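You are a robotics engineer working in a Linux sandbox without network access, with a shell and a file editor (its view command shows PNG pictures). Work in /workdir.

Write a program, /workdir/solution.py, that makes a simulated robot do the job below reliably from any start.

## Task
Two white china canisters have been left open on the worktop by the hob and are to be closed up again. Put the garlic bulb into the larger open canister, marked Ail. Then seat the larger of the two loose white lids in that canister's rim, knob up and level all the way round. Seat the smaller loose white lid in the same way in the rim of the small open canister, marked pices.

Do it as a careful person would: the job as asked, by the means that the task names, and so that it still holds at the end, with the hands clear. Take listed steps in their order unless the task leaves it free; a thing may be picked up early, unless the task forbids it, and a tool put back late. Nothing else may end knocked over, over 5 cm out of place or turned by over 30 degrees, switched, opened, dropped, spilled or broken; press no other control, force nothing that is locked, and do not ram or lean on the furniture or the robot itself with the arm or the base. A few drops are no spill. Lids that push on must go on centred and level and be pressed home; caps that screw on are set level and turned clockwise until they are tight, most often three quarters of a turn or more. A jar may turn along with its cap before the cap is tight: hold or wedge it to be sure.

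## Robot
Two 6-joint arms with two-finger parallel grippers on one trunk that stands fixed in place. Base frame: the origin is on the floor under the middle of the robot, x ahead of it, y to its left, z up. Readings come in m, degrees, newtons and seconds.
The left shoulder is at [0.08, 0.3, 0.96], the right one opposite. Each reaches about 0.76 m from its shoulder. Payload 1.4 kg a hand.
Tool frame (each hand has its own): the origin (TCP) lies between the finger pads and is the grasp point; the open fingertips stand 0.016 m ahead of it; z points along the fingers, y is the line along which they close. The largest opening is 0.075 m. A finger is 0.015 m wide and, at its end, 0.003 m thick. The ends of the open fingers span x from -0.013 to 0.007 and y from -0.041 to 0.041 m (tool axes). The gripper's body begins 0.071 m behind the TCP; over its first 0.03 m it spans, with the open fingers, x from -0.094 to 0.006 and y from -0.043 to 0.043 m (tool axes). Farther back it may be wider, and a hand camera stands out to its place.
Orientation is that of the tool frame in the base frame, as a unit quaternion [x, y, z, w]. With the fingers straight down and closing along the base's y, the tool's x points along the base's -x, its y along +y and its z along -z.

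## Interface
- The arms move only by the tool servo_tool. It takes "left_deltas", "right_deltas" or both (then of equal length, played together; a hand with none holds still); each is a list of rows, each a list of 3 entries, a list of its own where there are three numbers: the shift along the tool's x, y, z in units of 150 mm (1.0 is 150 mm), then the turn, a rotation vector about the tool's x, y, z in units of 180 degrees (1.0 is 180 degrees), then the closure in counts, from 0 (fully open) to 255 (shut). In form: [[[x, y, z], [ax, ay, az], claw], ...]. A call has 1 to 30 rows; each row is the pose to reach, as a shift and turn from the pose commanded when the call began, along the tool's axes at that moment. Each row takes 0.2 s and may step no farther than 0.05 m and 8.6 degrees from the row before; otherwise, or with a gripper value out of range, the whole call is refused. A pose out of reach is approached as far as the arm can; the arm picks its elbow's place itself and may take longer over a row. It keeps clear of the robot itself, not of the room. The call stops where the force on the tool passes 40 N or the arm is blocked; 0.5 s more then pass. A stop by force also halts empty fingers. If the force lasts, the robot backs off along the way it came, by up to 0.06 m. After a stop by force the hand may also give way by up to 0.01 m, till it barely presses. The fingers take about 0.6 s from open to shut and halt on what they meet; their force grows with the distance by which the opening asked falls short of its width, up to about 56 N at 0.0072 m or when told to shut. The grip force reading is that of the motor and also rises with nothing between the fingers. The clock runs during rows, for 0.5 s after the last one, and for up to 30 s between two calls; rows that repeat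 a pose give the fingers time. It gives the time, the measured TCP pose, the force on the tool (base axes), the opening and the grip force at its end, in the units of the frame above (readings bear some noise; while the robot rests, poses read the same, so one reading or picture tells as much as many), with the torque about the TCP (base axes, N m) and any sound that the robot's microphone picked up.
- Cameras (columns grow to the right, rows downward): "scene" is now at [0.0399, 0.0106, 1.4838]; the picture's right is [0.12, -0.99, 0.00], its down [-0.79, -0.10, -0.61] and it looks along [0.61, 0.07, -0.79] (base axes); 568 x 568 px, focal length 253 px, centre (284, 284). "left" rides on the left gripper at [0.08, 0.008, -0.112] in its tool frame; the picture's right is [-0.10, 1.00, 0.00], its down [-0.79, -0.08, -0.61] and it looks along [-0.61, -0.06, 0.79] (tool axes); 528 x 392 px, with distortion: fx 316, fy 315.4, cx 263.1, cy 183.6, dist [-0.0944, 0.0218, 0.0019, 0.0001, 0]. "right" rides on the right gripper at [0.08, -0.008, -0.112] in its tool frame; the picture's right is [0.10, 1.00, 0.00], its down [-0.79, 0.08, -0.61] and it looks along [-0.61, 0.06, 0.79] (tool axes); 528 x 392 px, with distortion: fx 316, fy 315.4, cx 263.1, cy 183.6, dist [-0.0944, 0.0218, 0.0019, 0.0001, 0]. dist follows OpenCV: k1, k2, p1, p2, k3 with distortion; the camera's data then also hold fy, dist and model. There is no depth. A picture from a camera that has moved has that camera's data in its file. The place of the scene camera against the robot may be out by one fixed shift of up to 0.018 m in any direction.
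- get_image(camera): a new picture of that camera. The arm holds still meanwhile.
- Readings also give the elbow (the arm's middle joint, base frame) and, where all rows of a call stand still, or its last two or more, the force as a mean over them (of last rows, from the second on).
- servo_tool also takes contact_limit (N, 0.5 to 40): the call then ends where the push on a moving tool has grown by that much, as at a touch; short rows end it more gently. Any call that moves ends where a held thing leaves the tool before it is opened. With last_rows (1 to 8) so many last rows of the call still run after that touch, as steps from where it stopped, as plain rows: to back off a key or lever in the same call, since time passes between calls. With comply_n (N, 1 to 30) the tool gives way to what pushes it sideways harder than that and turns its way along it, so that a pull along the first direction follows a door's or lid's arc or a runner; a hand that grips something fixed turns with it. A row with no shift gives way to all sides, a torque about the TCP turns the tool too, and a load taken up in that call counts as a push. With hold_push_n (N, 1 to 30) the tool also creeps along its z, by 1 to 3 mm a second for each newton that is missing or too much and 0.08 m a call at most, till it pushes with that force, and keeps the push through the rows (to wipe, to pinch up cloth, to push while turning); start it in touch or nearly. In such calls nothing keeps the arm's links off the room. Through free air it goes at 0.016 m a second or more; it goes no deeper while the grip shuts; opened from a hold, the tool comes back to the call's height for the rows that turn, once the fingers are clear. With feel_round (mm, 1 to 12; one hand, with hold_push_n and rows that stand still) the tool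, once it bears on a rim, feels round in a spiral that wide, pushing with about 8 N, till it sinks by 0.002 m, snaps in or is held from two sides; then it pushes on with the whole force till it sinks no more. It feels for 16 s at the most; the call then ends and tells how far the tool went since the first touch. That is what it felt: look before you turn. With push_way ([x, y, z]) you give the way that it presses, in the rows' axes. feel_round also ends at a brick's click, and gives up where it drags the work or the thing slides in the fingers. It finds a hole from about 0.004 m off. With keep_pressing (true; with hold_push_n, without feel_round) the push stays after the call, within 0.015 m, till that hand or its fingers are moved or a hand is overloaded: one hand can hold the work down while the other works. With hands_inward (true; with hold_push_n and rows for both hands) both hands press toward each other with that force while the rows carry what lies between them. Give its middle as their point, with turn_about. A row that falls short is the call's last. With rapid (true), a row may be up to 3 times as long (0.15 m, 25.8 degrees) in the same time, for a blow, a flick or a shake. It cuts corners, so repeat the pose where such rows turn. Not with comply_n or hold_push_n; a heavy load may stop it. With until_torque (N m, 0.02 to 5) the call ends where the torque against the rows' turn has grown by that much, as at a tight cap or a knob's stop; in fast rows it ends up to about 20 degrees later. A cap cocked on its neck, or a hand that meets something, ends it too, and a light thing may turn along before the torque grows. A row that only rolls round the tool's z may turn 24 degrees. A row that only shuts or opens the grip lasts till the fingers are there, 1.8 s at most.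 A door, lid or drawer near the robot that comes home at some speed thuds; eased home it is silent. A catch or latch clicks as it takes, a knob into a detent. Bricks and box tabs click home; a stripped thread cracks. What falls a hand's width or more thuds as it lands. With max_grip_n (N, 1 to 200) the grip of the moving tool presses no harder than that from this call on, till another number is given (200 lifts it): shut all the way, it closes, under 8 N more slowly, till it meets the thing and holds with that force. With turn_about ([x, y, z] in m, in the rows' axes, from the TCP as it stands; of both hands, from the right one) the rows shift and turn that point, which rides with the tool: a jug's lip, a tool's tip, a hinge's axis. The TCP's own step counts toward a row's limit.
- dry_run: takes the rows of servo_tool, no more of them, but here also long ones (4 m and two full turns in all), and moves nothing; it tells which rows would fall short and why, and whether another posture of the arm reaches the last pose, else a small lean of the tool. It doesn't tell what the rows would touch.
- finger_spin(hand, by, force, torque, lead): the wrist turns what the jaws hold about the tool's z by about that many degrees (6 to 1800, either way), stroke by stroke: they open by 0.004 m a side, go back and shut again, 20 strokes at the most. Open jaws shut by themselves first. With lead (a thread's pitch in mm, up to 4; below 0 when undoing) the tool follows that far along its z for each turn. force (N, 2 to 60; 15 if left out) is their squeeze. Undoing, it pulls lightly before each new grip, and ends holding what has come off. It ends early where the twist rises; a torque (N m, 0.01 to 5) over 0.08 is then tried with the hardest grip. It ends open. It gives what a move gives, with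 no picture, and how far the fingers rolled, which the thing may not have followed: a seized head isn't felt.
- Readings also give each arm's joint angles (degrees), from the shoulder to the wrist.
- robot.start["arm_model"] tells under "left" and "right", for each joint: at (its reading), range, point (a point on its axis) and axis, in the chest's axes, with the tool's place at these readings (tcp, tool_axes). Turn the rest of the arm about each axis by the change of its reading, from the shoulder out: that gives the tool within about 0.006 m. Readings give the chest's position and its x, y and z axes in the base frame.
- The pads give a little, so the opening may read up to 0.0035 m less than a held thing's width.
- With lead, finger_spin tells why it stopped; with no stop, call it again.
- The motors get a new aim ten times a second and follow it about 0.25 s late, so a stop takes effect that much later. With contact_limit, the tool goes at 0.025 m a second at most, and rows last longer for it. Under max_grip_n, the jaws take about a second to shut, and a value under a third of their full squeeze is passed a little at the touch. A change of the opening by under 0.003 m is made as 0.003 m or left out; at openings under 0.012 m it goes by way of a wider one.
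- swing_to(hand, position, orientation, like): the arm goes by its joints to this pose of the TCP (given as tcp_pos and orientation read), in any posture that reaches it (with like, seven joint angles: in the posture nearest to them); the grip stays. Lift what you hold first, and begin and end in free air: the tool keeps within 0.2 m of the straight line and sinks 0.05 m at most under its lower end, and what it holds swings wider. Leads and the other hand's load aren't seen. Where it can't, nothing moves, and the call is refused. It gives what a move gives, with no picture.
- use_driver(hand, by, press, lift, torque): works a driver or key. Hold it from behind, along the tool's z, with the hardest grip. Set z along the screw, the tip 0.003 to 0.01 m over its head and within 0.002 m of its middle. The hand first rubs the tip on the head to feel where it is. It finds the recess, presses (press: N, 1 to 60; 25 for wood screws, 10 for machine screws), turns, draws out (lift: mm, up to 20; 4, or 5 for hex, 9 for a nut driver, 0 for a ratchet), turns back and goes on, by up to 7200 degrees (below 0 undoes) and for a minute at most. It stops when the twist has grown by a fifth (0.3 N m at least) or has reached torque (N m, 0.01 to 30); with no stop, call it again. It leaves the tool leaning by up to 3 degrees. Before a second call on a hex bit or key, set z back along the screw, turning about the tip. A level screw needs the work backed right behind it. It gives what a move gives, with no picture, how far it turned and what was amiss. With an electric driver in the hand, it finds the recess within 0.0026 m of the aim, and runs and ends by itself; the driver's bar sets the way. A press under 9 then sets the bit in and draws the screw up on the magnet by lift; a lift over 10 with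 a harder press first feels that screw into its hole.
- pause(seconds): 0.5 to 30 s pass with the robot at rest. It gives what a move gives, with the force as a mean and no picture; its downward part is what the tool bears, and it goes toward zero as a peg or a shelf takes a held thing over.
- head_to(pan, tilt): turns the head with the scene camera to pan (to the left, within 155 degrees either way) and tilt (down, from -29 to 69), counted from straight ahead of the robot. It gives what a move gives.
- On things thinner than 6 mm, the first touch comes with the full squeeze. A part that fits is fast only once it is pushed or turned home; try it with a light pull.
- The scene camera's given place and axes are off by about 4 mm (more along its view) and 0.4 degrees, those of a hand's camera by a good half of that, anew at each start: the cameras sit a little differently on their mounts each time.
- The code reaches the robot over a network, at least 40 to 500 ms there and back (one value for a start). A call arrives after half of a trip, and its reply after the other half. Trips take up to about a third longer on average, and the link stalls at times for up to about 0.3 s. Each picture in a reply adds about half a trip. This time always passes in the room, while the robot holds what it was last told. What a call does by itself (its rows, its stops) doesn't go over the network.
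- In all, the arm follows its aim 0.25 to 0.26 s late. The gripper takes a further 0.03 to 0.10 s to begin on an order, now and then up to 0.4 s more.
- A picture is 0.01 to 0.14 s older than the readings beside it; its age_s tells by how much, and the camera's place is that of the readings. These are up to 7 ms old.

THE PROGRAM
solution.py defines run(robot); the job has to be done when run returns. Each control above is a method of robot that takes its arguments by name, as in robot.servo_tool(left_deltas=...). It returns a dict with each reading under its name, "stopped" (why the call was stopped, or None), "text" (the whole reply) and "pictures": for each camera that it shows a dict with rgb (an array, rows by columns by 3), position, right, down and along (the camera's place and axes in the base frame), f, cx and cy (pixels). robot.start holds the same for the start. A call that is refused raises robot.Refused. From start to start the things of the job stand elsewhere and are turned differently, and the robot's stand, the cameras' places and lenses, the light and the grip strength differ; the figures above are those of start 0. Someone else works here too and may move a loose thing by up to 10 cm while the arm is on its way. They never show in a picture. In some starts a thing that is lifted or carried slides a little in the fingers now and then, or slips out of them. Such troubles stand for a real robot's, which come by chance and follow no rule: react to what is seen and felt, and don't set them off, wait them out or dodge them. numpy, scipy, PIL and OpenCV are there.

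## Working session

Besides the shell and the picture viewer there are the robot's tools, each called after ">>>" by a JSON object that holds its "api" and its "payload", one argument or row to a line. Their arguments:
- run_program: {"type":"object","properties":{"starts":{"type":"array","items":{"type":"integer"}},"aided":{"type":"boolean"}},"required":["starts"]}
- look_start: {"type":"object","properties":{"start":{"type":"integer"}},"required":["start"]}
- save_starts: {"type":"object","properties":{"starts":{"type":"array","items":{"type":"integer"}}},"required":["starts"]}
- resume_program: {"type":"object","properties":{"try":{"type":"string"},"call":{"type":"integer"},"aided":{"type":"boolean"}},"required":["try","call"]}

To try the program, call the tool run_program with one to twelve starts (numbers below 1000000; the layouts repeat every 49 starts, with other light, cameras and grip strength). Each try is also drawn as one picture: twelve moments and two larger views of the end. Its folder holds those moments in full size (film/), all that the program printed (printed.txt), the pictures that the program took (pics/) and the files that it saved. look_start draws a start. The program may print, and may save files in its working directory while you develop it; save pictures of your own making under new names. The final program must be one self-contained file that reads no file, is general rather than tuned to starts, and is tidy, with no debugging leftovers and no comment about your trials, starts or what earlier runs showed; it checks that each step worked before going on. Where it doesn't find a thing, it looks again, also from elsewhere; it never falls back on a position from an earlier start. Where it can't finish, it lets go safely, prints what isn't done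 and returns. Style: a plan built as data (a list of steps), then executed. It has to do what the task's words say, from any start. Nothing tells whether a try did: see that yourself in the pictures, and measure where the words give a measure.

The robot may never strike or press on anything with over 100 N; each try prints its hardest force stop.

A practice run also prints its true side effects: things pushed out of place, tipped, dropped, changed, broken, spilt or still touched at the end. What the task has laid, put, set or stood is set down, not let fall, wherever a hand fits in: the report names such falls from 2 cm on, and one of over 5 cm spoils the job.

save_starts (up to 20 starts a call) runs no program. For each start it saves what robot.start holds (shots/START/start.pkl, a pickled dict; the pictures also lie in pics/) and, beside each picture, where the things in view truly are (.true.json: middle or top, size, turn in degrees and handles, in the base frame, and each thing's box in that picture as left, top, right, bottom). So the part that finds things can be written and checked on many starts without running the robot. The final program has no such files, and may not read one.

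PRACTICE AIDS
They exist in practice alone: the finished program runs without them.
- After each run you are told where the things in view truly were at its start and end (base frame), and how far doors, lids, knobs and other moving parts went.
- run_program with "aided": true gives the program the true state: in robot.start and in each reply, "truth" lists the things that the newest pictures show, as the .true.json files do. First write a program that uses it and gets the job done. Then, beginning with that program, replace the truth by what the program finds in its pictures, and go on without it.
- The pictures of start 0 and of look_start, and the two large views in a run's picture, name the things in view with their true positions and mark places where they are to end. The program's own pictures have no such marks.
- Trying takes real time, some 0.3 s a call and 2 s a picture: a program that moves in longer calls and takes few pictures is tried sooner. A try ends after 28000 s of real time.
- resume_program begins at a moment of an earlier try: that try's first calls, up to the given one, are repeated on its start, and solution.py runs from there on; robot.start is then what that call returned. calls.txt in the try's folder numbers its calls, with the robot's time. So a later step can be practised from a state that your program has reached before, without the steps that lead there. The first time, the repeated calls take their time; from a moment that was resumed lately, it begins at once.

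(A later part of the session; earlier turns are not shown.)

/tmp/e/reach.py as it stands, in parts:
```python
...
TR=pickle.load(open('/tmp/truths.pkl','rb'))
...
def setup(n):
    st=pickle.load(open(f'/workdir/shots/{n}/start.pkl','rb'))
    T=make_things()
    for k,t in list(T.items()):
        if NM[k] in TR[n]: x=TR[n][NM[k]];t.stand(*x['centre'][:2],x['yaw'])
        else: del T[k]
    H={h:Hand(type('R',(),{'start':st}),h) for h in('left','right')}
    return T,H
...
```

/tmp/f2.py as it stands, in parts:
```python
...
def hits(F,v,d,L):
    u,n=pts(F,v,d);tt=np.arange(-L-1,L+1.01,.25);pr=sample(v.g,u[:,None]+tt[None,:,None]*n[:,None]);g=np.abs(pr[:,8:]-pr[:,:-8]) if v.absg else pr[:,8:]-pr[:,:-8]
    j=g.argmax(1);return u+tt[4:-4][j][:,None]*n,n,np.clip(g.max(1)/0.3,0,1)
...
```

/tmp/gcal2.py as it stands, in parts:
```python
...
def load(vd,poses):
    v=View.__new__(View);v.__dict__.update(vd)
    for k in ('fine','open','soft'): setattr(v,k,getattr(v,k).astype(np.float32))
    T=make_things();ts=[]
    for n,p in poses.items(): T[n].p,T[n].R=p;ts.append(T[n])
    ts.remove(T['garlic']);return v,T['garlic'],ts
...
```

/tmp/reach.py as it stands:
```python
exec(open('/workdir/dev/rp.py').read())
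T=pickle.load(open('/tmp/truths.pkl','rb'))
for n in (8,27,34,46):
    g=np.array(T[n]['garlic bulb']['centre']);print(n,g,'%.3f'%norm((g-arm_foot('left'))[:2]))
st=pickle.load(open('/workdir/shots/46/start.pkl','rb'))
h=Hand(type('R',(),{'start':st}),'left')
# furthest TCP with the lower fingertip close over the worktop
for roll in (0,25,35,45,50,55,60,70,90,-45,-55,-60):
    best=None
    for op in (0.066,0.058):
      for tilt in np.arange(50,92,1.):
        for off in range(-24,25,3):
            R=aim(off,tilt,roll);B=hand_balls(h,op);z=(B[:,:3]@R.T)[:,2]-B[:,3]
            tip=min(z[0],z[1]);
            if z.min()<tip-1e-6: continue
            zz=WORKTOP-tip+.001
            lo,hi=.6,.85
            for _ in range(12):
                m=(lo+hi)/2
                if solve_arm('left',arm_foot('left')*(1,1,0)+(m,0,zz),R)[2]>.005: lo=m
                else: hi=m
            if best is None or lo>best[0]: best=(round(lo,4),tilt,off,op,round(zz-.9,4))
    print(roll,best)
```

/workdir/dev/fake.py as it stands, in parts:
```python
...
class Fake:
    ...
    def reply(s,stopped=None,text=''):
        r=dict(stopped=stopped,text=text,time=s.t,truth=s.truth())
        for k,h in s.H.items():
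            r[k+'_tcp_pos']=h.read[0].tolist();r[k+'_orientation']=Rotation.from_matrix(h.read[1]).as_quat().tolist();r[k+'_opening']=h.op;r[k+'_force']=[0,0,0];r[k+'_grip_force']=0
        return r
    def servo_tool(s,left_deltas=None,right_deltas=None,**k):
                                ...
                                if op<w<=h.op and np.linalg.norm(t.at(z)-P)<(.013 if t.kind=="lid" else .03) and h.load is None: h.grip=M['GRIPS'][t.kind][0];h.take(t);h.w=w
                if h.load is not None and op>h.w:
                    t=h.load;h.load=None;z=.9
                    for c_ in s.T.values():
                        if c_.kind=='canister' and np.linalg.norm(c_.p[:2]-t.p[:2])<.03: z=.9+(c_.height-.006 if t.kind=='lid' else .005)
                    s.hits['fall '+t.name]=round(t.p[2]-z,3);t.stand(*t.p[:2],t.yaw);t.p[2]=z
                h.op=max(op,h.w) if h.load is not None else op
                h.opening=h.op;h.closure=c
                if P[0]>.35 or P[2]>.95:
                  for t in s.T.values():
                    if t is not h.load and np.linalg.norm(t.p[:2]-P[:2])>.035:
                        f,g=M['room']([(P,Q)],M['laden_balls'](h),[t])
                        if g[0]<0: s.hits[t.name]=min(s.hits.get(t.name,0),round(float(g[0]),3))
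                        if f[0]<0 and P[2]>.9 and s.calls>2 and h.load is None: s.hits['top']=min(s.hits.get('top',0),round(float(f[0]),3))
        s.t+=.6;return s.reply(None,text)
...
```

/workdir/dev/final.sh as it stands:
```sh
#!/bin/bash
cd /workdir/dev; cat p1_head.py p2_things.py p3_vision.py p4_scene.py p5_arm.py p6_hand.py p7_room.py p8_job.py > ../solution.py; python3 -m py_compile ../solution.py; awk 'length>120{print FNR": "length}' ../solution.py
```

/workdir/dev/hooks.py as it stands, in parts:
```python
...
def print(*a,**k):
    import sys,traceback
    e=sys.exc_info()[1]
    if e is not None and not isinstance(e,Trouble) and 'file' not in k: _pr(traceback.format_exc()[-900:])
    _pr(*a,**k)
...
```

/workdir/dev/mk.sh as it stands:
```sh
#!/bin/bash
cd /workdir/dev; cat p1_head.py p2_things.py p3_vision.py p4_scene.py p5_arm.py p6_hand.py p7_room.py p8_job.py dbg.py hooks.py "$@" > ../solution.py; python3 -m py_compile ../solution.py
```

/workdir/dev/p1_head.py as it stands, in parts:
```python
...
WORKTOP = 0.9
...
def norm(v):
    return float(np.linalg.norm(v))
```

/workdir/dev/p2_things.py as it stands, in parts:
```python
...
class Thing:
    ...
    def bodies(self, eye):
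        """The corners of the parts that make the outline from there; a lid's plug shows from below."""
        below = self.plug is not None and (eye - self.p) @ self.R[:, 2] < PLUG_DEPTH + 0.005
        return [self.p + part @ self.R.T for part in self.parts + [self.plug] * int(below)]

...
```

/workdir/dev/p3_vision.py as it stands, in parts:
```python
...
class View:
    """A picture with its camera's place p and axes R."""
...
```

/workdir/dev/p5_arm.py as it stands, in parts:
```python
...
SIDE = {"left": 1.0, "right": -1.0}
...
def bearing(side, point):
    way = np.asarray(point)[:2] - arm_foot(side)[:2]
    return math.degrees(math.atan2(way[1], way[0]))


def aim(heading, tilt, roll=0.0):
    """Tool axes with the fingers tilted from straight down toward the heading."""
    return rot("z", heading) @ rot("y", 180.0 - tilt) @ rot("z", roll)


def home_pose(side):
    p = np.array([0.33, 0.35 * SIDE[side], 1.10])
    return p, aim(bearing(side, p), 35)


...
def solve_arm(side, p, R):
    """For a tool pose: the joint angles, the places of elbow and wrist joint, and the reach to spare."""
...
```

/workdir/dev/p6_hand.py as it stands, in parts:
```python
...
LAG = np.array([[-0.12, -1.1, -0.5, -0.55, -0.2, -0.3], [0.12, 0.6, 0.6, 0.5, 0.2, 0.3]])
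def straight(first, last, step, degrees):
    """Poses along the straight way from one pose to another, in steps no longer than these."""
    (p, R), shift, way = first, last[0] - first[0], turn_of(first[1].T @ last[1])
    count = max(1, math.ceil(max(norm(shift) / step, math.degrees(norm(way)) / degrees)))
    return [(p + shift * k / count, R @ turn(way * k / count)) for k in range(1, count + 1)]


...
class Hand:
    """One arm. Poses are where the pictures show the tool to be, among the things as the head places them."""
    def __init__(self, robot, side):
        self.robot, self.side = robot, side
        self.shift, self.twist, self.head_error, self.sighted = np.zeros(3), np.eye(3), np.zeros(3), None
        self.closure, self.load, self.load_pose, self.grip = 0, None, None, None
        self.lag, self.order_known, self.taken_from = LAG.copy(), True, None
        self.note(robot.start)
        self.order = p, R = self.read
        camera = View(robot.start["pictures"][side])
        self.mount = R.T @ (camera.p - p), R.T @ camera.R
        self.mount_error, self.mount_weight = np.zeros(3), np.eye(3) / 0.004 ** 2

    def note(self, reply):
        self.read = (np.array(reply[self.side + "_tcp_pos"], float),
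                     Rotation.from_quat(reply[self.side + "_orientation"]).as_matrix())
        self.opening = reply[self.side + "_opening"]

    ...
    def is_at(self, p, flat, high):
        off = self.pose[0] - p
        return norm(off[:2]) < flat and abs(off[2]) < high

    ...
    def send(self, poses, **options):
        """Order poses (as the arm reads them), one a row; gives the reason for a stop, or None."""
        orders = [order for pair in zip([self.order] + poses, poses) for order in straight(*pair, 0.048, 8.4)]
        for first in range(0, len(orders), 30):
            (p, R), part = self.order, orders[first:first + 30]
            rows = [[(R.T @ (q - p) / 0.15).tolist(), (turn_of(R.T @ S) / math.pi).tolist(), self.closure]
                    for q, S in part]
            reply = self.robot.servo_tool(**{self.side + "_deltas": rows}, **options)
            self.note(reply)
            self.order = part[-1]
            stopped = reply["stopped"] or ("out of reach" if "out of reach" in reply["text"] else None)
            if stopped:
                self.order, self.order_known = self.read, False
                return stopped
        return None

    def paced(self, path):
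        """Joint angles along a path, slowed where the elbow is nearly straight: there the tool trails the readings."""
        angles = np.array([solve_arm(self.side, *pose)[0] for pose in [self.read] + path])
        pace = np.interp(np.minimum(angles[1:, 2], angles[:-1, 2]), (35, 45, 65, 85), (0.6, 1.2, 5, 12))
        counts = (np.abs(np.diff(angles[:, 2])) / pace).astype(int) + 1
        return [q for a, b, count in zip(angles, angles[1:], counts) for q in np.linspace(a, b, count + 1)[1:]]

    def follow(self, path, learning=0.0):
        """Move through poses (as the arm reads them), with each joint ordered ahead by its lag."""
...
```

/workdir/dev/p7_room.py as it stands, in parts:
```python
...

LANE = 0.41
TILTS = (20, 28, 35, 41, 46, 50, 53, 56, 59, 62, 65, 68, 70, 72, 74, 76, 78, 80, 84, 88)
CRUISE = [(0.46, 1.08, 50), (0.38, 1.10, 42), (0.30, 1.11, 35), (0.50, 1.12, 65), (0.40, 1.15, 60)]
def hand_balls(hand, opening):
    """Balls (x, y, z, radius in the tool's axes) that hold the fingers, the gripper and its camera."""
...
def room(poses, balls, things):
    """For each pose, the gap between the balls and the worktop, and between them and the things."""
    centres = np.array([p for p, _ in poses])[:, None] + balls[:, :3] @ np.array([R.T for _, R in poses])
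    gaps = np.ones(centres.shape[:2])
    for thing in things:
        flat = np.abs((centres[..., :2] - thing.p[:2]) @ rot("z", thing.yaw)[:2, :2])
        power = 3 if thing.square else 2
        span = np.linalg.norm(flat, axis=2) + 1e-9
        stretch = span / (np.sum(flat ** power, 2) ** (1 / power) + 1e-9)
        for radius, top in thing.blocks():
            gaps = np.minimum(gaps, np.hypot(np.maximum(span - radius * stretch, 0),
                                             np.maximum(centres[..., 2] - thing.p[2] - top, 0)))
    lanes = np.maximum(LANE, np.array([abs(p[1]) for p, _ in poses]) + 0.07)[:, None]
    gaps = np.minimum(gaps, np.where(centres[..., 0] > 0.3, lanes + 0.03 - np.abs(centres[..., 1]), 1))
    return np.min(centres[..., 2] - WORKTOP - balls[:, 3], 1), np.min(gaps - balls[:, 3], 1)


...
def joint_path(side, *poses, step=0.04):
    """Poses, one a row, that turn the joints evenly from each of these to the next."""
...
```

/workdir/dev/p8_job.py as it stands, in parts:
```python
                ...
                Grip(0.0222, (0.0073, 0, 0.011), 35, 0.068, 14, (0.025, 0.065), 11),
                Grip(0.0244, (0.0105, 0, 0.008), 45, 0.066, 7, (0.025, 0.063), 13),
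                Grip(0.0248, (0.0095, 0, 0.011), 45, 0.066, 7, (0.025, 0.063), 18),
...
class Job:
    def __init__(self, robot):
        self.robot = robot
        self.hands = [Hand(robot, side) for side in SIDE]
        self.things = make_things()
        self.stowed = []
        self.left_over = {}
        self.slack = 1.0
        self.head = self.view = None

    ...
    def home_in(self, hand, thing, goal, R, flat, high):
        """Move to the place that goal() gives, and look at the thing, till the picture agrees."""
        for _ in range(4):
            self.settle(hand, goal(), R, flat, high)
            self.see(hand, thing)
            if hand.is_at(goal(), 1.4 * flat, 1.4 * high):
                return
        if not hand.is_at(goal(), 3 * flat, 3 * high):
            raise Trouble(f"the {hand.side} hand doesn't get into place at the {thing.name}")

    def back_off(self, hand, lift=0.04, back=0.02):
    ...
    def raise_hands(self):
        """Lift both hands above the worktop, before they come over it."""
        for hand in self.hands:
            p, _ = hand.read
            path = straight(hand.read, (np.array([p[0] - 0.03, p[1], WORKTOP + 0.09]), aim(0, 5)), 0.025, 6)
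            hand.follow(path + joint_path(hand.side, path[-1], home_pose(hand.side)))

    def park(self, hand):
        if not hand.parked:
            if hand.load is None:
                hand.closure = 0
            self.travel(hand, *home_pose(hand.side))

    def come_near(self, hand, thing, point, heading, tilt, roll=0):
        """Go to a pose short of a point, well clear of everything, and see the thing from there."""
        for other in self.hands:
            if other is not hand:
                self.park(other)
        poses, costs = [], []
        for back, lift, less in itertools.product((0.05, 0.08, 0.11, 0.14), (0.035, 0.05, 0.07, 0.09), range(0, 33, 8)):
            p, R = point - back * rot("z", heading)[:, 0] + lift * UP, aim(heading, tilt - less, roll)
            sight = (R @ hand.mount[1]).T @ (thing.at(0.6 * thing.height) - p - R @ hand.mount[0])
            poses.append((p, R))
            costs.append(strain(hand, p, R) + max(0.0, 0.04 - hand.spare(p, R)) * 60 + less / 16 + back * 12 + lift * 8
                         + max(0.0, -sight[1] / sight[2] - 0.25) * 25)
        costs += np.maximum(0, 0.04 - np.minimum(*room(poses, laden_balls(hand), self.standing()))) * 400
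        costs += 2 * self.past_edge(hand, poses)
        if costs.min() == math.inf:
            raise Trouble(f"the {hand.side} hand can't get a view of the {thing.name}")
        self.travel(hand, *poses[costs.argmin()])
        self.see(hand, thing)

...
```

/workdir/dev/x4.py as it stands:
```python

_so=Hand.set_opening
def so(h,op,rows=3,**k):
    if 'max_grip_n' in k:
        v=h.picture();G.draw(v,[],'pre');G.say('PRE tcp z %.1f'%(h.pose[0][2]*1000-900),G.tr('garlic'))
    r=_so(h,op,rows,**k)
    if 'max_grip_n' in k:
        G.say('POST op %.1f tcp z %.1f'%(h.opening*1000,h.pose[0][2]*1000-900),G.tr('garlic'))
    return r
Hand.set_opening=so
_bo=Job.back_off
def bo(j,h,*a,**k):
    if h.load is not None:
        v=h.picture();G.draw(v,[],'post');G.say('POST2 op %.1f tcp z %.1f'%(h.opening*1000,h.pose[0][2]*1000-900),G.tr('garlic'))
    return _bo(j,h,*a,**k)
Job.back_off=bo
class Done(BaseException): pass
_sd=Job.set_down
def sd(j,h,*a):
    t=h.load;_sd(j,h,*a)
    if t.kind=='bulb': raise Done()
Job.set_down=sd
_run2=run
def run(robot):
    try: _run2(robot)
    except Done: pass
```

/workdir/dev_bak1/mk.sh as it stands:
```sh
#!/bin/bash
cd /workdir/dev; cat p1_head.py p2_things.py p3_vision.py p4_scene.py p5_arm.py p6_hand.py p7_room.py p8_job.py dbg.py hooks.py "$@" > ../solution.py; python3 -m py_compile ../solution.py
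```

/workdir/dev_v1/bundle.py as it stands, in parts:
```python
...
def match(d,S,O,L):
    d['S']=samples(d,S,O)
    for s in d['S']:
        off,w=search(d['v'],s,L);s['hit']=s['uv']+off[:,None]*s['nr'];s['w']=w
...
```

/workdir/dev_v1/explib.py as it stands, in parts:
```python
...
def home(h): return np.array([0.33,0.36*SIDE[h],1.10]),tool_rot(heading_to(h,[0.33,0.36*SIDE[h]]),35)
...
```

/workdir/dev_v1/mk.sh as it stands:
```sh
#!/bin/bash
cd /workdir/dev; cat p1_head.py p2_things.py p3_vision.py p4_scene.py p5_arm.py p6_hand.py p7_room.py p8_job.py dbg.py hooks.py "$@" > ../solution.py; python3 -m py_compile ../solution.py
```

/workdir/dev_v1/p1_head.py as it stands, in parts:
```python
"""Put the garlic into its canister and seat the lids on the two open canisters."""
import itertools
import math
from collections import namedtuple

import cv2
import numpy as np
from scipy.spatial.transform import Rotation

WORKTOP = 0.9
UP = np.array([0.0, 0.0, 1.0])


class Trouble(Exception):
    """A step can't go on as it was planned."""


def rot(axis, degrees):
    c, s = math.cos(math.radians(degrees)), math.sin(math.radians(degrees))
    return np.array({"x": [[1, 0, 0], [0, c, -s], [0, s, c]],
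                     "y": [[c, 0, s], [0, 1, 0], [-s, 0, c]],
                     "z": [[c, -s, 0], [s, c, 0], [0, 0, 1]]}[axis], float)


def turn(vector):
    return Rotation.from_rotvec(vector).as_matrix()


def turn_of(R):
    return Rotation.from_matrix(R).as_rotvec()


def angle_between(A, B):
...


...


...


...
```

```bash
cd /tmp/e && cat > home.py <<'E'
from reach import *
st=pickle.load(open('/workdir/shots/46/start.pkl','rb'));v=View(st['pictures']['scene'])
def floor(u,z=0):
    d=v.R@np.array([(u[0]/1.3-st['pictures']['scene']['cx'])/st['pictures']['scene']['f'],(u[1]/1.3-st['pictures']['scene']['cy'])/st['pictures']['scene']['f'],1]);return (v.p+d*(z-v.p[2])/d[2]).round(3)
for u in [(470,516),(468,530),(470,545),(473,560),(495,564),(520,548)]: print(u,floor(u))
print('worktop corner',floor((566,398),.9),floor((278,394),.9))
P=[]
for n in range(49):
    for k,x in TR[n].items():
        if 'dish' not in k and 'salt' not in k: P.append(x['centre'][:2]+[n,k])
print(sorted(P,key=lambda p:p[1])[:8]);print(sorted(P,key=lambda p:-p[1])[:8]);print(sorted(P,key=lambda p:p[0])[:8])
def hide(hp):
    worst=[]
    for n in range(49):
        T,H=S[n];eye=EYE[n];w=1,None
        for h in H.values():
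            p=np.array([hp[0],hp[1]*SIDE[h.side],hp[2]]);R=aim(bearing(h.side,p),hp[3]);b=hand_balls(h,.075);c=p+b[:,:3]@R.T
            for t in T.values():
                if not t.handled: continue
                for q in np.concatenate(t.bodies(eye))[::3]:
                    d=(q-eye)/norm(q-eye);s=(c-eye)@d;g=np.min((np.linalg.norm(c-eye-s[:,None]*d,axis=1)-b[:,3])*norm(q-eye)/s)
                    if g<w[0]: w=round(g,3),n,t.name,h.side
        worst.append(w)
    p=np.array([hp[0],hp[1],hp[2]]);R=aim(bearing('left',p),hp[3]);b=hand_balls(H['left'],.075);c=p+b[:,:3]@R.T
    print(hp,'q',solve_arm('left',p,R)[0].round(),'ymax %.3f'%(c[:,1]+b[:,3]).max(),sorted(worst)[:4])
S={n:setup(n) for n in range(49)};EYE={n:np.array(pickle.load(open(f'/workdir/shots/{n}/start.pkl','rb'))['pictures']['scene']['position']) for n in range(49)}
for hp in [(.33,.35,1.10,35),(.33,.28,1.10,35),(.30,.28,1.11,35),(.28,.28,1.12,35),(.30,.28,1.14,35),(.28,.28,1.10,28)]: hide(hp)
E
OMP_NUM_THREADS=1 python3 home.py
```

```text
(470, 516) [ 0.498 -0.434  0.   ]
(468, 530) [ 0.438 -0.415  0.   ]
(470, 545) [ 0.379 -0.414  0.   ]
(473, 560) [ 0.323 -0.418  0.   ]
(495, 564) [ 0.314 -0.507  0.   ]
(520, 548) [ 0.379 -0.627  0.   ]
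worktop corner [ 0.505 -0.443  0.9  ] [0.48 0.25 0.9 ]
[[0.714, -0.358, 33, 'bottle of white wine'], [0.714, -0.355, 15, 'bottle of white wine'], [0.807, -0.34, 27, 'bottle of white wine'], [0.49, -0.288, 40, 'garlic canister'], [0.78, -0.252, 5, 'garlic canister'], [0.632, -0.209, 9, 'garlic canister'], [0.6, -0.193, 34, 'garlic canister'], [0.638, -0.191, 16, 'garlic canister']]
[[0.658, 0.402, 22, 'garlic bulb'], [0.706, 0.4, 31, 'garlic bulb'], [0.572, 0.384, 3, 'garlic bulb'], [0.663, 0.38, 28, 'garlic bulb'], [0.676, 0.372, 1, 'garlic bulb'], [0.511, 0.344, 12, 'garlic bulb'], [0.609, 0.344, 35, 'garlic bulb'], [0.596, 0.334, 11, 'garlic bulb']]
[[0.319, 0.114, 47, 'spice canister lid'], [0.333, 0.129, 44, 'spice canister lid'], [0.334, 0.114, 1, 'spice canister lid'], [0.338, 0.148, 0, 'spice canister lid'], [0.35, 0.163, 12, 'spice canister lid'], [0.352, 0.124, 2, 'spice canister lid'], [0.364, 0.11, 22, 'spice canister lid'], [0.368, 0.124, 9, 'spice canister lid']]
(0.33, 0.35, 1.1, 35) q [ 10. -16.  95.  67.  -0.   0.] ymax 0.413 [(np.float64(0.051), 40, 'large canister', 'right'), (np.float64(0.055), 3, 'garlic', 'left'), (np.float64(0.065), 12, 'garlic', 'left'), (np.float64(0.101), 26, 'garlic', 'left')]
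(0.33, 0.28, 1.1, 35) q [ -4. -17.  95.  67.  -0.   0.] ymax 0.345 [(np.float64(-0.031), 3, 'small lid', 'left'), (np.float64(-0.021), 12, 'garlic', 'left'), (np.float64(-0.015), 40, 'large canister', 'right'), (np.float64(0.005), 22, 'garlic', 'left')]
(0.3, 0.28, 1.11, 35) q [ -5. -22.  95.  72.  -0.   0.] ymax 0.345 [(np.float64(-0.007), 3, 'small lid', 'left'), (np.float64(0.003), 12, 'garlic', 'left'), (np.float64(0.009), 40, 'large canister', 'right'), (np.float64(0.038), 22, 'garlic', 'left')]
(0.28, 0.28, 1.12, 35) q [ -5. -24.  94.  75.   0.  -0.] ymax 0.345 [(np.float64(0.014), 3, 'small lid', 'left'), (np.float64(0.027), 12, 'garlic', 'left'), (np.float64(0.028), 40, 'large canister', 'right'), (np.float64(0.056), 4, 'small lid', 'left')]
(0.3, 0.28, 1.14, 35) q [ -5. -18.  85.  78.  -0.   0.] ymax 0.345 [(np.float64(0.002), 3, 'small lid', 'left'), (np.float64(0.007), 40, 'large canister', 'right'), (np.float64(0.014), 12, 'garlic', 'left'), (np.float64(0.05), 45, 'garlic', 'left')]
(0.28, 0.28, 1.1, 28) q [ -5. -20.  94.  78.  -0.   0.] ymax 0.345 [(np.float64(-0.003), 3, 'garlic', 'left'), (np.float64(0.017), 40, 'large canister', 'right'), (np.float64(0.026), 12, 'garlic', 'left'), (np.float64(0.043), 22, 'garlic', 'left')]
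```

```bash
cd /tmp/e && sed -i 's/^for hp in .*/for hp in [(.26,.29,1.12,35),(.25,.29,1.13,35),(.24,.29,1.13,38),(.23,.29,1.14,40),(.25,.29,1.15,42),(.22,.29,1.12,36),(.22,.285,1.15,42)]: hide(hp)/; /^for u in/d; /^print(/d' home.py && OMP_NUM_THREADS=1 python3 home.py | sed 's/np.float64//g'; python3 - <<'E'
import pickle
st=pickle.load(open('/workdir/shots/46/start.pkl','rb'))
for j in st['arm_model']['right']['joints'] if 'joints' in st['arm_model']['right'] else st['arm_model']['right']: print(j)
E
cd /workdir; grep -h -o '"stopped": "[^"]*"' -r runs/*/log.pkl 2>/dev/null | head -1; python3 - <<'E'
import pickle,glob,collections,re
C=collections.Counter()
for f in sorted(glob.glob('/workdir/runs/0[23]*/log.pkl')):
    try: L=pickle.load(open(f,'rb'))
    except Exception as e: continue
    for n,k,r in L:
        if n=='servo_tool':
            extra=[l for l in r['text'].split('\n') if not re.match(r'(time|left_|right_|chest|head)',l)]
            C[(re.sub(r'[-\d.]+','#',str(r['stopped'])),re.sub(r'[-\d.]+','#',' | '.join(extra))[:330])]+=1
for k,v in C.most_common(14): print(v,k)
E
```

```text
(0.26, 0.29, 1.12, 35) q [ -3. -28.  96.  78.  -0.   0.] ymax 0.355 [((0.047), 3, 'small lid', 'left'), ((0.06), 40, 'large canister', 'right'), ((0.062), 12, 'garlic', 'left'), ((0.085), 4, 'small lid', 'left')]
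(0.25, 0.29, 1.13, 35) q [ -3. -29.  93.  81.   0.  -0.] ymax 0.355 [((0.06), 3, 'small lid', 'left'), ((0.072), 40, 'large canister', 'right'), ((0.075), 12, 'garlic', 'left'), ((0.097), 4, 'small lid', 'left')]
(0.24, 0.29, 1.13, 38) q [ -3. -33.  96.  79.   0.  -0.] ymax 0.355 [((0.076), 3, 'small lid', 'left'), ((0.087), 40, 'large canister', 'right'), ((0.092), 12, 'garlic', 'left'), ((0.11), 4, 'small lid', 'left')]
(0.23, 0.29, 1.14, 40) q [ -3. -35.  94.  80.  -0.   0.] ymax 0.355 [((0.092), 3, 'small lid', 'left'), ((0.103), 40, 'large canister', 'right'), ((0.108), 12, 'garlic', 'left'), ((0.125), 4, 'small lid', 'left')]
(0.25, 0.29, 1.15, 42) q [ -3. -32.  92.  78.  -0.   0.] ymax 0.355 [((0.067), 3, 'small lid', 'left'), ((0.081), 12, 'garlic', 'left'), ((0.081), 40, 'large canister', 'right'), ((0.105), 4, 'small lid', 'left')]
(0.22, 0.29, 1.12, 36) q [ -4. -36.  98.  82.   0.  -0.] ymax 0.355 [((0.099), 3, 'small lid', 'left'), ((0.1), 40, 'large canister', 'right'), ((0.115), 12, 'garlic', 'left'), ((0.132), 4, 'small lid', 'left')]
(0.22, 0.285, 1.15, 42) q [ -5. -37.  93.  82.  -0.   0.] ymax 0.351 [((-27089.572), 31, 'garlic', 'right'), ((-2220.403), 22, 'garlic', 'right'), ((-1786.554), 28, 'garlic', 'right'), ((-1428.937), 12, 'garlic', 'right')]
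at
range
point
axis
slides
tcp
tool_axes
2781 ('None', "left joints allow a turn about the tool's z of: [#, #]")
2311 ('None', "right joints allow a turn about the tool's z of: [#, #]")
30 ('None', "left joints allow a turn about the tool's z of: [#, #] | stops so far: #, the hardest at # N")
20 ('stopped in row # (left hand): the held thing left the tool; the commanded pose is now the measured one', "left joints allow a turn about the tool's z of: [#, #] | stopped in row # (left hand): the held thing left the tool; the commanded pose is now the measured one")
19 ('None', "left joints allow a turn about the tool's z of: [#, #] | heard: thud")
10 ('None', "right joints allow a turn about the tool's z of: [#, #] | heard: thud")
7 ('stopped in row # (right hand): the held thing left the tool; the commanded pose is now the measured one', "right joints allow a turn about the tool's z of: [#, #] | stopped in row # (right hand): the held thing left the tool; the commanded pose is now the measured one")
1 ('stopped in row # (left hand): the force on the tool passed its limit at # N (the readings are from after the stop); the commanded pose is now the measured one', "left joints allow a turn about the tool's z of: [#, #] | stops so far: #, the hardest at # N | stopped in row # (left hand): the force on the tool passed its limit at # N (the readings are from after the stop); the commanded pose is now the measured one")
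1 ('stopped in row # (right hand): the held thing left the tool; the commanded pose is now the measured one', "right joints allow a turn about the tool's z of: [#, #] | heard: thud | stopped in row # (right hand): the held thing left the tool; the commanded pose is now the measured one")
```

```bash
cd /workdir; python3 - <<'E'
import pickle
st=pickle.load(open('/workdir/shots/46/start.pkl','rb'));print(st['arm_model']['right']['range'])
E
ls -d runs/0[23]* | wc -l; grep -h TROUBLE runs/02[0-9]*/dbg.txt runs/030*/dbg.txt | sed -E 's/^\[[^]]*\] //; s/(left|right) hand/hand/' | cut -c1-80 | sort | uniq -c | sort -rn; sed -n 1,60p dev/p1_head.py
```

```text
[[-148.0, 173.0], [-88.0, 118.0], [0.0, 0.0], [2.0, 175.0], [-88.0, 88.0], [2.0, 178.0], [-118.0, 118.0]]
86
     43 TROUBLE no hand can bring the garlic to the large canister
     13 TROUBLE the small lid slipped out of the hand
     10 TROUBLE the hand doesn't see the large lid where it was
      8 TROUBLE the large canister isn't to be seen
      7 TROUBLE the hand didn't get hold of the garlic
      6 TROUBLE no hand can bring the small lid to the small canister
      5 TROUBLE the large lid isn't seated true
      5 TROUBLE the hand doesn't see the small lid where it was
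      5 TROUBLE the hand doesn't see the garlic where it was
      4 TROUBLE the large lid slipped out of the hand
      3 TROUBLE the small lid isn't seated true
      3 TROUBLE the garlic didn't get into the mouth of the large canister
      2 TROUBLE the hand doesn't see the large canister where it was
      2 TROUBLE the hand doesn't reach the garlic that way
      1 TROUBLE the hand doesn't see the small canister where it was
      1 TROUBLE the hand doesn't get into place at the large canister
"""Put the garlic into its canister and seat the lids on the two open canisters.

The things are found by fitting their outlines to the head's pictures. The arms' readings are too rough for a lid, so
near its work a hand is guided by its own camera, which is fitted to the same outlines. PLAN, at the end, lists the
steps; each is checked, and begun again from a fresh look if it didn't work.
"""
import itertools
import math
from collections import namedtuple

import cv2
import numpy as np
from scipy.linalg import block_diag
from scipy.spatial.transform import Rotation

WORKTOP = 0.9
UP = np.array([0.0, 0.0, 1.0])


class Trouble(Exception):
    """A step can't go on as it was planned."""


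class DeadEnd(Trouble):
    """A trouble that another attempt will hardly get round."""


def rot(axis, degrees):
    c, s = math.cos(math.radians(degrees)), math.sin(math.radians(degrees))
    return np.array({"x": [[1, 0, 0], [0, c, -s], [0, s, c]],
                     "y": [[c, 0, s], [0, 1, 0], [-s, 0, c]],
                     "z": [[c, -s, 0], [s, c, 0], [0, 0, 1]]}[axis], float)


def turn(vector):
    return Rotation.from_rotvec(vector).as_matrix()


def turn_of(R):
    return Rotation.from_matrix(R).as_rotvec()


def angle_between(A, B):
    return math.degrees(math.acos(min(1.0, max(-1.0, (np.sum(A * B) - 1) / 2))))


def yaw_of(R):
    return math.degrees(math.atan2(R[1, 0] - R[0, 1], R[0, 0] + R[1, 1]))


def wrap(degrees, period):
    return (degrees + period / 2) % period - period / 2


def norm(v):
    return float(np.linalg.norm(v))
```

```bash
cd /workdir/dev && python3 - <<'E'
def sub(f,a,b):
    s=open(f).read();assert s.count(a)==1,(f,a,s.count(a));open(f,'w').write(s.replace(a,b))
sub('p5_arm.py','''    p = np.array([0.33, 0.35 * SIDE[side], 1.10])
    return p, aim(bearing(side, p), 35)''','''    p = np.array([0.24, 0.29 * SIDE[side], 1.13])
    return p, aim(bearing(side, p), 39)''')
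sub('p7_room.py','LANE = 0.41\n','''# How far to each side a hand may stray, unless its work lies there; the wall and its curtain are on the right.
LANES = {"left": 0.44, "right": 0.385}
''')
sub('p7_room.py','''    lanes = np.maximum(LANE, np.array([abs(p[1]) for p, _ in poses]) + 0.07)[:, None]
    gaps = np.minimum(gaps, np.where(centres[..., 0] > 0.3, lanes + 0.03 - np.abs(centres[..., 1]), 1))
''','''    for side, way in SIDE.items():
        lane = np.maximum(LANES[side], way * np.array([p[1] for p, _ in poses]) + 0.1)[:, None]
        gaps = np.minimum(gaps, np.where(centres[..., 0] > 0.25, lane - way * centres[..., 1], 1))
''')
sub('p6_hand.py','''        self.lag, self.order_known, self.taken_from = LAG.copy(), True, None
''','''        self.lag, self.order_known, self.taken_from, self.other = LAG.copy(), True, None, None
''')
sub('p6_hand.py','''            if stopped:
                self.order, self.order_known = self.read, False
                return stopped
        return None
''','''            if stopped:
                for hand in (self, self.other) if reply["stopped"] else (self,):
                    hand.halt(reply)
                return stopped
        return None

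    def halt(self, reply):
        """A stop of either hand makes the pose that each has then its order; the next move tells it more exactly."""
        self.note(reply)
        self.order, self.order_known = self.read, False
''')
sub('p8_job.py','''        self.hands = [Hand(robot, side) for side in SIDE]
''','''        self.hands = left, right = [Hand(robot, side) for side in SIDE]
        left.other, right.other = right, left
''')
sub('p8_job.py','''        for other in self.hands:
            if other is not hand:
                self.park(other)
''','''        self.park(hand.other)
''')
sub('p8_job.py','''        if not hand.is_at(goal(), 3 * flat, 3 * high):
            raise''','''        if not hand.is_at(goal(), 3 * flat, 3 * high):
            hand.order_known = False
            raise''')
E
sed -n 60,120p fake.py
```

```text
        r=s.M['rot'];R=r('z',pan)@r('y',tilt);s.cam.update(along=R[:,0],right=-R[:,1],down=-R[:,2]);return s.reply()
    def get_image(s,camera):
        M=s.M;s.calls+=1
        if camera=='scene':
            pic=dict(s.cam,rgb=np.zeros((568,568,3),np.uint8));v=M['View'](pic);v.p=v.p+s.sshift
        else:
            h=s.H[camera];pic=dict(s.st['pictures'][camera]);p,R=h.read;C=R@h.mount[1]
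            pic.update(position=p+R@h.mount[0],right=C[:,0],down=C[:,1],along=C[:,2]);v=M['View'](pic);p,R=h.pose;v.p,v.R=p+R@h.mount[0],R@h.mount[1]
        im=np.zeros(v.rgb.shape,np.uint8);im[:]=(205,160,95)
        if camera=='scene':
            o=s.st['pictures']['scene']['rgb']
            if s.cam['along'] is s.st['pictures']['scene']['along']:
                w=M['View'](s.st['pictures']['scene']).wood;im[cv2.morphologyEx(w,cv2.MORPH_CLOSE,np.ones((45,45)))<.5]=(40,40,45)
        def fill(poly,c): cv2.fillPoly(im,[np.round(poly*16).astype(np.int32)],c,cv2.LINE_AA,4);
        for t in sorted(s.T.values(),key=lambda t:-np.linalg.norm(t.at(t.height)-v.p)):
            if not v.faces(t) or(t.kind=='bulb' and abs(t.p[2]-.905)<1e-6): continue
            for part in t.parts:
                P=M['contour'](v,t.p+part@t.R.T,9)[2];fill(P+(P.mean(0)-P)/np.linalg.norm(P.mean(0)-P,axis=1)[:,None]*.6,(235,235,240))
            if t.mouth is not None and v.p[2]>t.at(t.height)[2]: fill(M['contour'](v,t.p+t.mouth@t.R.T,9)[2],(140,145,155))
        if camera!='scene':
            h.opening=h.op
            for e in h.fingers(): fill(v.project(p+e@R.T),(15,15,15))
        pic['rgb']=im;return dict(stopped=None,text='',pictures={camera:pic},truth=s.truth())
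def one(n):
    os.makedirs(f'/tmp/fake/{n}',exist_ok=True);os.chdir(f'/tmp/fake/{n}');os.system('rm -f *');M={};exec(compile(src,'/workdir/solution.py','exec'),M);M0={};exec(src.split('import pickle')[0],M0)
    F=Fake(n,M0);t=time.process_time();o=io.StringIO()
    with contextlib.redirect_stdout(o):
        try: M['run'](F)
        except Exception: print(traceback.format_exc()[-900:])
    T=F.T;d=lambda a,b:'%.0f/%.0f'%(1000*np.linalg.norm(T[a].p[:2]-T[b].p[:2]),M0['wrap'](T[a].yaw-T[b].yaw,90))
    return f"{n} cpu {time.process_time()-t:.0f} t {F.t:.0f} calls {F.calls} g {d('garlic','large canister').split('/')[0]} L {d('large lid','large canister')} l {d('small lid','small canister')} { {k:float(v) for k,v in F.hits.items() if not(k.startswith('fall') and abs(v)<.01)} } {o.getvalue().strip()}"
if __name__=='__main__':
    import multiprocessing as mp
    cv2.setNumThreads(1)
    with mp.Pool(2) as P:
        for r in P.imap(one,[int(a) for a in sys.argv[1:]]): print(r,flush=True)
```

```bash
cd /workdir/dev && python3 - <<'E'
s=open('fake.py').read()
s=s.replace("                if P[0]>.35 or P[2]>.95:\n","                B=M['laden_balls'](h);C=P+B[:,:3]@Q.T;y=round(float((C[:,1]-B[:,3]).min()),3)\n                if y<-.36 and s.calls>2: s.hits['ymin']=min(s.hits.get('ymin',0),y)\n                if P[0]>.35 or P[2]>.95:\n")
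open('fake.py','w').write(s)
E
./mk.sh; OMP_NUM_THREADS=1 timeout 570 python3 fake.py 27 46 15 33 34 40 0 3 12 5 8 22 9 16 47 44 2>&1 | cut -c1-260
```

```text
27 cpu 67 t 232 calls 135 g 3 L 0/0 l 2/-0 {'top': -0.017, 'fall garlic': 0.098, 'fall small lid': 0.01} 
46 cpu 92 t 210 calls 129 g 4 L 0/-0 l 2/-0 {'ymin': -0.369, 'top': -0.014, 'small lid': -0.015, 'fall garlic': 0.098} 
15 cpu 23 t 138 calls 84 g 1 L 0/0 l 1/-0 {'ymin': -0.444, 'fall garlic': 0.098} 
33 cpu 29 t 136 calls 85 g 4 L 0/0 l 0/0 {'ymin': -0.44, 'fall garlic': 0.099} 
34 cpu 76 t 194 calls 109 g 0 L 0/-0 l 0/-0 {'ymin': -0.436, 'top': -0.009, 'fall garlic': 0.098} 
40 cpu 44 t 179 calls 108 g 8 L 0/-0 l 0/-0 {'ymin': -0.435, 'fall garlic': 0.099} 
0 cpu 28 t 139 calls 85 g 5 L 0/-0 l 0/0 {'top': -0.019, 'fall garlic': 0.099} 
3 cpu 23 t 142 calls 85 g 2 L 1/-0 l 0/1 {'ymin': -0.378, 'top': -0.02, 'fall garlic': 0.098} 
12 cpu 18 t 140 calls 87 g 2 L 0/-0 l 1/0 {'ymin': -0.373, 'top': -0.015, 'fall garlic': 0.098} 
5 cpu 43 t 171 calls 107 g 8 L 2/0 l 2/-0 {'ymin': -0.374, 'top': -0.012, 'fall garlic': 0.099, 'fall large lid': 0.015} 
8 cpu 49 t 184 calls 109 g 0 L 0/-0 l 2/-0 {'ymin': -0.366, 'top': -0.01, 'fall garlic': 0.098, 'fall small lid': 0.01} 
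22 cpu 20 t 151 calls 87 g 7 L 0/0 l 1/-1 {'top': -0.015, 'fall garlic': 0.099} 
9 cpu 28 t 156 calls 87 g 3 L 0/-0 l 1/0 {'ymin': -0.362, 'top': -0.017, 'fall garlic': 0.098} 
16 cpu 23 t 146 calls 85 g 3 L 0/0 l 1/0 {'ymin': -0.363, 'fall garlic': 0.097} 
47 cpu 28 t 148 calls 88 g 5 L 0/-0 l 0/-1 {'ymin': -0.363, 'top': -0.015, 'fall garlic': 0.099} 
44 cpu 38 t 173 calls 106 g 6 L 1/0 l 0/-1 {'ymin': -0.366, 'top': -0.011, 'fall garlic': 0.099} 
```

```bash
cd /workdir/dev && python3 - <<'E'
s=open('fake.py').read()
s=s.replace("if y<-.36 and s.calls>2: s.hits['ymin']=min(s.hits.get('ymin',0),y)","if y<min(-.36,s.hits.get('ymin',0)): s.hits['ymin']=y;s.hits['ycall']=s.calls+1000;s.hits['yx']=round(float(C[(C[:,1]-B[:,3]).argmin(),0]),2)")
s=s.replace("s.hits['top']=min(s.hits.get('top',0),round(float(f[0]),3))","s.hits['top']=min(s.hits.get('top',0),round(float(f[0]),3));s.hits['topcall']=s.calls;s.hits['topx']=round(float(P[0]),2)")
open('fake.py','w').write(s)
E
OMP_NUM_THREADS=1 timeout 570 python3 fake.py 15 0 2>&1 | cut -c1-260; python3 - <<'E'
import pickle
for n in (15,33,34,40,27,46,0,3): 
    st=pickle.load(open(f'/workdir/shots/{n}/start.pkl','rb'));print(n,st['left_tcp_pos'],st['right_tcp_pos'],st['right_joint angles'])
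E
```

```text
15 cpu 25 t 138 calls 84 g 1 L 0/0 l 1/-0 {'ymin': -0.444, 'ycall': 1003.0, 'yx': 0.3, 'fall garlic': 0.098} 
0 cpu 27 t 139 calls 85 g 5 L 0/-0 l 0/0 {'top': -0.019, 'topcall': 3.0, 'topx': 0.4, 'fall garlic': 0.099} 
15 [0.3978, 0.2992, 0.8856] [0.2932, -0.376, 0.8846] [-15.4, 7.3, 0.0, 119.0, 53.5, 89.7, -15.9]
33 [0.3975, 0.3013, 0.8846] [0.2931, -0.3769, 0.8841] [-15.6, 7.4, 0.0, 119.1, 53.3, 90.0, -15.3]
34 [0.3982, 0.3011, 0.8858] [0.2946, -0.3756, 0.8843] [-15.4, 7.3, 0.0, 119.0, 53.2, 89.4, -16.0]
40 [0.3959, 0.3018, 0.8876] [0.2929, -0.3781, 0.8847] [-15.5, 7.3, 0.0, 119.0, 53.3, 90.5, -15.4]
27 [0.3953, 0.2977, 0.887] [0.3963, -0.2996, 0.8841] [0.3, 26.8, 0.0, 93.4, 60.0, 90.3, -0.2]
46 [0.3973, 0.2976, 0.8853] [0.3975, -0.3007, 0.8842] [0.1, 26.8, 0.0, 93.3, 59.9, 90.3, -0.3]
0 [0.3073, 0.3023, 0.8848] [0.3986, -0.3005, 0.8839] [-0.3, 26.9, 0.0, 93.2, 59.6, 89.5, -0.4]
3 [0.3747, 0.407, 0.8924] [0.3969, -0.3015, 0.8843] [0.0, 26.8, 0.0, 93.3, 59.9, 90.5, -0.3]
```

```bash
cd /workdir/dev && python3 - <<'E'
def sub(f,a,b):
    s=open(f).read();assert s.count(a)==1,(f,a,s.count(a));open(f,'w').write(s.replace(a,b))
sub('p8_job.py','''            p, _ = hand.read
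            path = straight(hand.read, (np.array([p[0] - 0.03, p[1], WORKTOP + 0.09]), aim(0, 5)), 0.025, 6)
            hand.follow(path + joint_path(hand.side, path[-1], home_pose(hand.side)))
''','''            (x, y, _), home = hand.read[0], home_pose(hand.side)
            above = np.array([x - 0.03, np.clip(home[0][1], y - 0.015, y + 0.015), WORKTOP + 0.09])
            path = straight(hand.read, (above, aim(0, 5)), 0.025, 6)
            hand.follow(path + joint_path(hand.side, path[-1], home))
''')
s=open('p8_job.py').read();s=s.replace("0.066, 7, (","0.066, 10, (");open('p8_job.py','w').write(s)
E
./mk.sh x4.py
```

```text
(no output)
```

>>> {"api": "run_program", "payload": {
  "starts": [34,132,181,27],
  "aided": true
}}

```text
start 34: the program ran to its end; ended at 340 s after 144 calls; force stops 0; side effects: none; picture: runs/036_start34/film.png
truly, at the start (base frame, m): garlic bulb middle [0.758, 0.056, 0.926], turned 88.0 degrees; garlic canister middle [0.6, -0.193, 0.955], turned -104.0 degrees; garlic canister lid middle [0.475, -0.003, 0.918], turned 23.0 degrees; spice canister lid middle [0.387, 0.156, 0.918], turned 66.0 degrees; spice canister middle [0.625, -0.007, 0.944], turned -143.0 degrees; dishwasher start button middle [0.362, -0.377, 0.771], slid to -0.0 (shut 0.0, open 0.002); dishwasher program dial middle [0.353, -0.097, 0.777], turned to 0.0 degrees (shut 0.0, open 240.0); salt canister middle [0.629, -0.35, 0.955], turned -180.0 degrees; salt canister lid middle [0.629, -0.35, 1.022], turned -180.0 degrees
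truly, at the end (base frame, m): garlic bulb middle [0.603, -0.199, 0.93], turned 92.0 degrees; garlic canister middle [0.6, -0.193, 0.955], turned -104.0 degrees; garlic canister lid middle [0.599, -0.193, 1.022], turned -14.0 degrees; spice canister lid middle [0.623, -0.009, 1.0], turned 39.0 degrees; spice canister middle [0.625, -0.009, 0.944], turned -144.0 degrees; salt canister lid middle [0.629, -0.35, 1.022], turned -180.0 degrees; dishwasher program dial middle [0.353, -0.097, 0.777], turned to 0.0 degrees (shut 0.0, open 240.0); salt canister middle [0.629, -0.35, 0.955], turned -180.0 degrees
truly, parts that move: dishwasher start button slides from 0 (shut) to 2 (open) mm: -0 at the start, -0 to -0 on the way, -0 at the end; dishwasher program dial turns from 0 (shut) to 240 (open) degrees: 0 at the start, 0 to 0 on the way, 0 at the end
put the garlic into the large canister: the garlic slipped out of the left hand
seat the large lid on the large canister: the large lid slipped out of the right hand
seat the small lid on the small canister: the right hand doesn't see the small lid where it was

start 132: the program ran to its end; ended at 112 s after 35 calls; force stops 0; side effects: none; picture: runs/036_start132/film.png
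truly, at the start (base frame, m): garlic bulb middle [0.758, 0.056, 0.926], turned 88.0 degrees; garlic canister middle [0.6, -0.193, 0.955], turned -104.0 degrees; garlic canister lid middle [0.475, -0.003, 0.918], turned 23.0 degrees; spice canister lid middle [0.387, 0.156, 0.918], turned 66.0 degrees; spice canister middle [0.625, -0.007, 0.944], turned -143.0 degrees; dishwasher start button middle [0.362, -0.377, 0.771], slid to -0.0 (shut 0.0, open 0.002); dishwasher program dial middle [0.353, -0.097, 0.777], turned to 0.0 degrees (shut 0.0, open 240.0); salt canister middle [0.629, -0.35, 0.955], turned -180.0 degrees; salt canister lid middle [0.629, -0.35, 1.022], turned -180.0 degrees
truly, at the end (base frame, m): garlic bulb middle [0.527, 0.08, 0.926], turned 90.0 degrees; garlic canister middle [0.6, -0.193, 0.955], turned -104.0 degrees; garlic canister lid middle [0.475, -0.003, 0.918], turned 23.0 degrees; spice canister lid middle [0.387, 0.156, 0.918], turned 66.0 degrees; spice canister middle [0.625, -0.007, 0.944], turned -143.0 degrees; salt canister lid middle [0.629, -0.35, 1.022], turned -180.0 degrees; dishwasher program dial middle [0.353, -0.097, 0.777], turned to 0.0 degrees (shut 0.0, open 240.0); salt canister middle [0.629, -0.35, 0.955], turned -180.0 degrees
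truly, parts that move: dishwasher start button slides from 0 (shut) to 2 (open) mm: -0 at the start, -0 to -0 on the way, -0 at the end; dishwasher program dial turns from 0 (shut) to 240 (open) degrees: 0 at the start, 0 to 0 on the way, 0 at the end

start 181: the program ran to its end; ended at 113 s after 35 calls; force stops 0; side effects: none; picture: runs/036_start181/film.png
truly, at the start (base frame, m): garlic bulb middle [0.758, 0.056, 0.926], turned 88.0 degrees; garlic canister middle [0.6, -0.193, 0.955], turned -104.0 degrees; garlic canister lid middle [0.475, -0.003, 0.918], turned 23.0 degrees; spice canister lid middle [0.387, 0.156, 0.918], turned 66.0 degrees; spice canister middle [0.625, -0.007, 0.944], turned -143.0 degrees; dishwasher start button middle [0.362, -0.377, 0.771], slid to -0.0 (shut 0.0, open 0.002); dishwasher program dial middle [0.353, -0.097, 0.777], turned to 0.0 degrees (shut 0.0, open 240.0); salt canister middle [0.629, -0.35, 0.955], turned -180.0 degrees; salt canister lid middle [0.629, -0.35, 1.022], turned -180.0 degrees
truly, at the end (base frame, m): garlic bulb middle [0.52, 0.083, 0.926], turned 91.0 degrees; garlic canister middle [0.6, -0.193, 0.955], turned -104.0 degrees; garlic canister lid middle [0.475, -0.003, 0.918], turned 23.0 degrees; spice canister lid middle [0.387, 0.156, 0.918], turned 66.0 degrees; spice canister middle [0.625, -0.007, 0.944], turned -143.0 degrees; dishwasher program dial middle [0.353, -0.097, 0.777], turned to 0.0 degrees (shut 0.0, open 240.0); salt canister lid middle [0.629, -0.35, 1.022], turned -180.0 degrees; salt canister middle [0.629, -0.35, 0.955], turned -180.0 degrees
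truly, parts that move: dishwasher start button slides from 0 (shut) to 2 (open) mm: -0 at the start, -0 to -0 on the way, -0 at the end; dishwasher program dial turns from 0 (shut) to 240 (open) degrees: 0 at the start, 0 to 0 on the way, 0 at the end

start 27: the program ran to its end; ended at 96 s after 34 calls; force stops 0; side effects: none; picture: runs/036_start27/film.png
truly, at the start (base frame, m): garlic bulb middle [0.758, 0.106, 0.926], turned 149.0 degrees; garlic canister middle [0.605, -0.164, 0.955], turned -170.0 degrees; garlic canister lid middle [0.524, 0.105, 0.918], turned 174.0 degrees; spice canister lid middle [0.538, 0.209, 0.918], turned 170.0 degrees; spice canister middle [0.734, -0.027, 0.944], turned -163.0 degrees; dishwasher start button middle [0.512, -0.327, 0.771], slid to -0.0 (shut 0.0, open 0.002); salt canister middle [0.673, -0.3, 0.955], turned -180.0 degrees; dishwasher program dial middle [0.503, -0.047, 0.777], turned to 0.0 degrees (shut 0.0, open 240.0); salt canister lid middle [0.673, -0.3, 1.022], turned -180.0 degrees; dishwasher power button middle [0.512, 0.013, 0.771], slid to -0.0 (shut 0.0, open 0.002); bottle of white wine middle [0.807, -0.34, 1.035], turned 161.0 degrees; bottle of apple juice middle [0.808, -0.162, 1.0], turned 151.0 degrees
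truly, at the end (base frame, m): garlic bulb middle [0.622, 0.027, 0.926], turned 135.0 degrees; garlic canister middle [0.605, -0.164, 0.955], turned -170.0 degrees; garlic canister lid middle [0.524, 0.105, 0.918], turned 174.0 degrees; spice canister lid middle [0.538, 0.209, 0.918], turned 170.0 degrees; spice canister middle [0.734, -0.027, 0.944], turned -163.0 degrees
truly, parts that move: dishwasher start button slides from 0 (shut) to 2 (open) mm: -0 at the start, -0 to -0 on the way, -0 at the end; dishwasher program dial turns from 0 (shut) to 240 (open) degrees: 0 at the start, 0 to 0 on the way, 0 at the end; dishwasher power button slides from 0 (shut) to 2 (open) mm: -0 at the start, -0 to -0 on the way, -0 at the end
```

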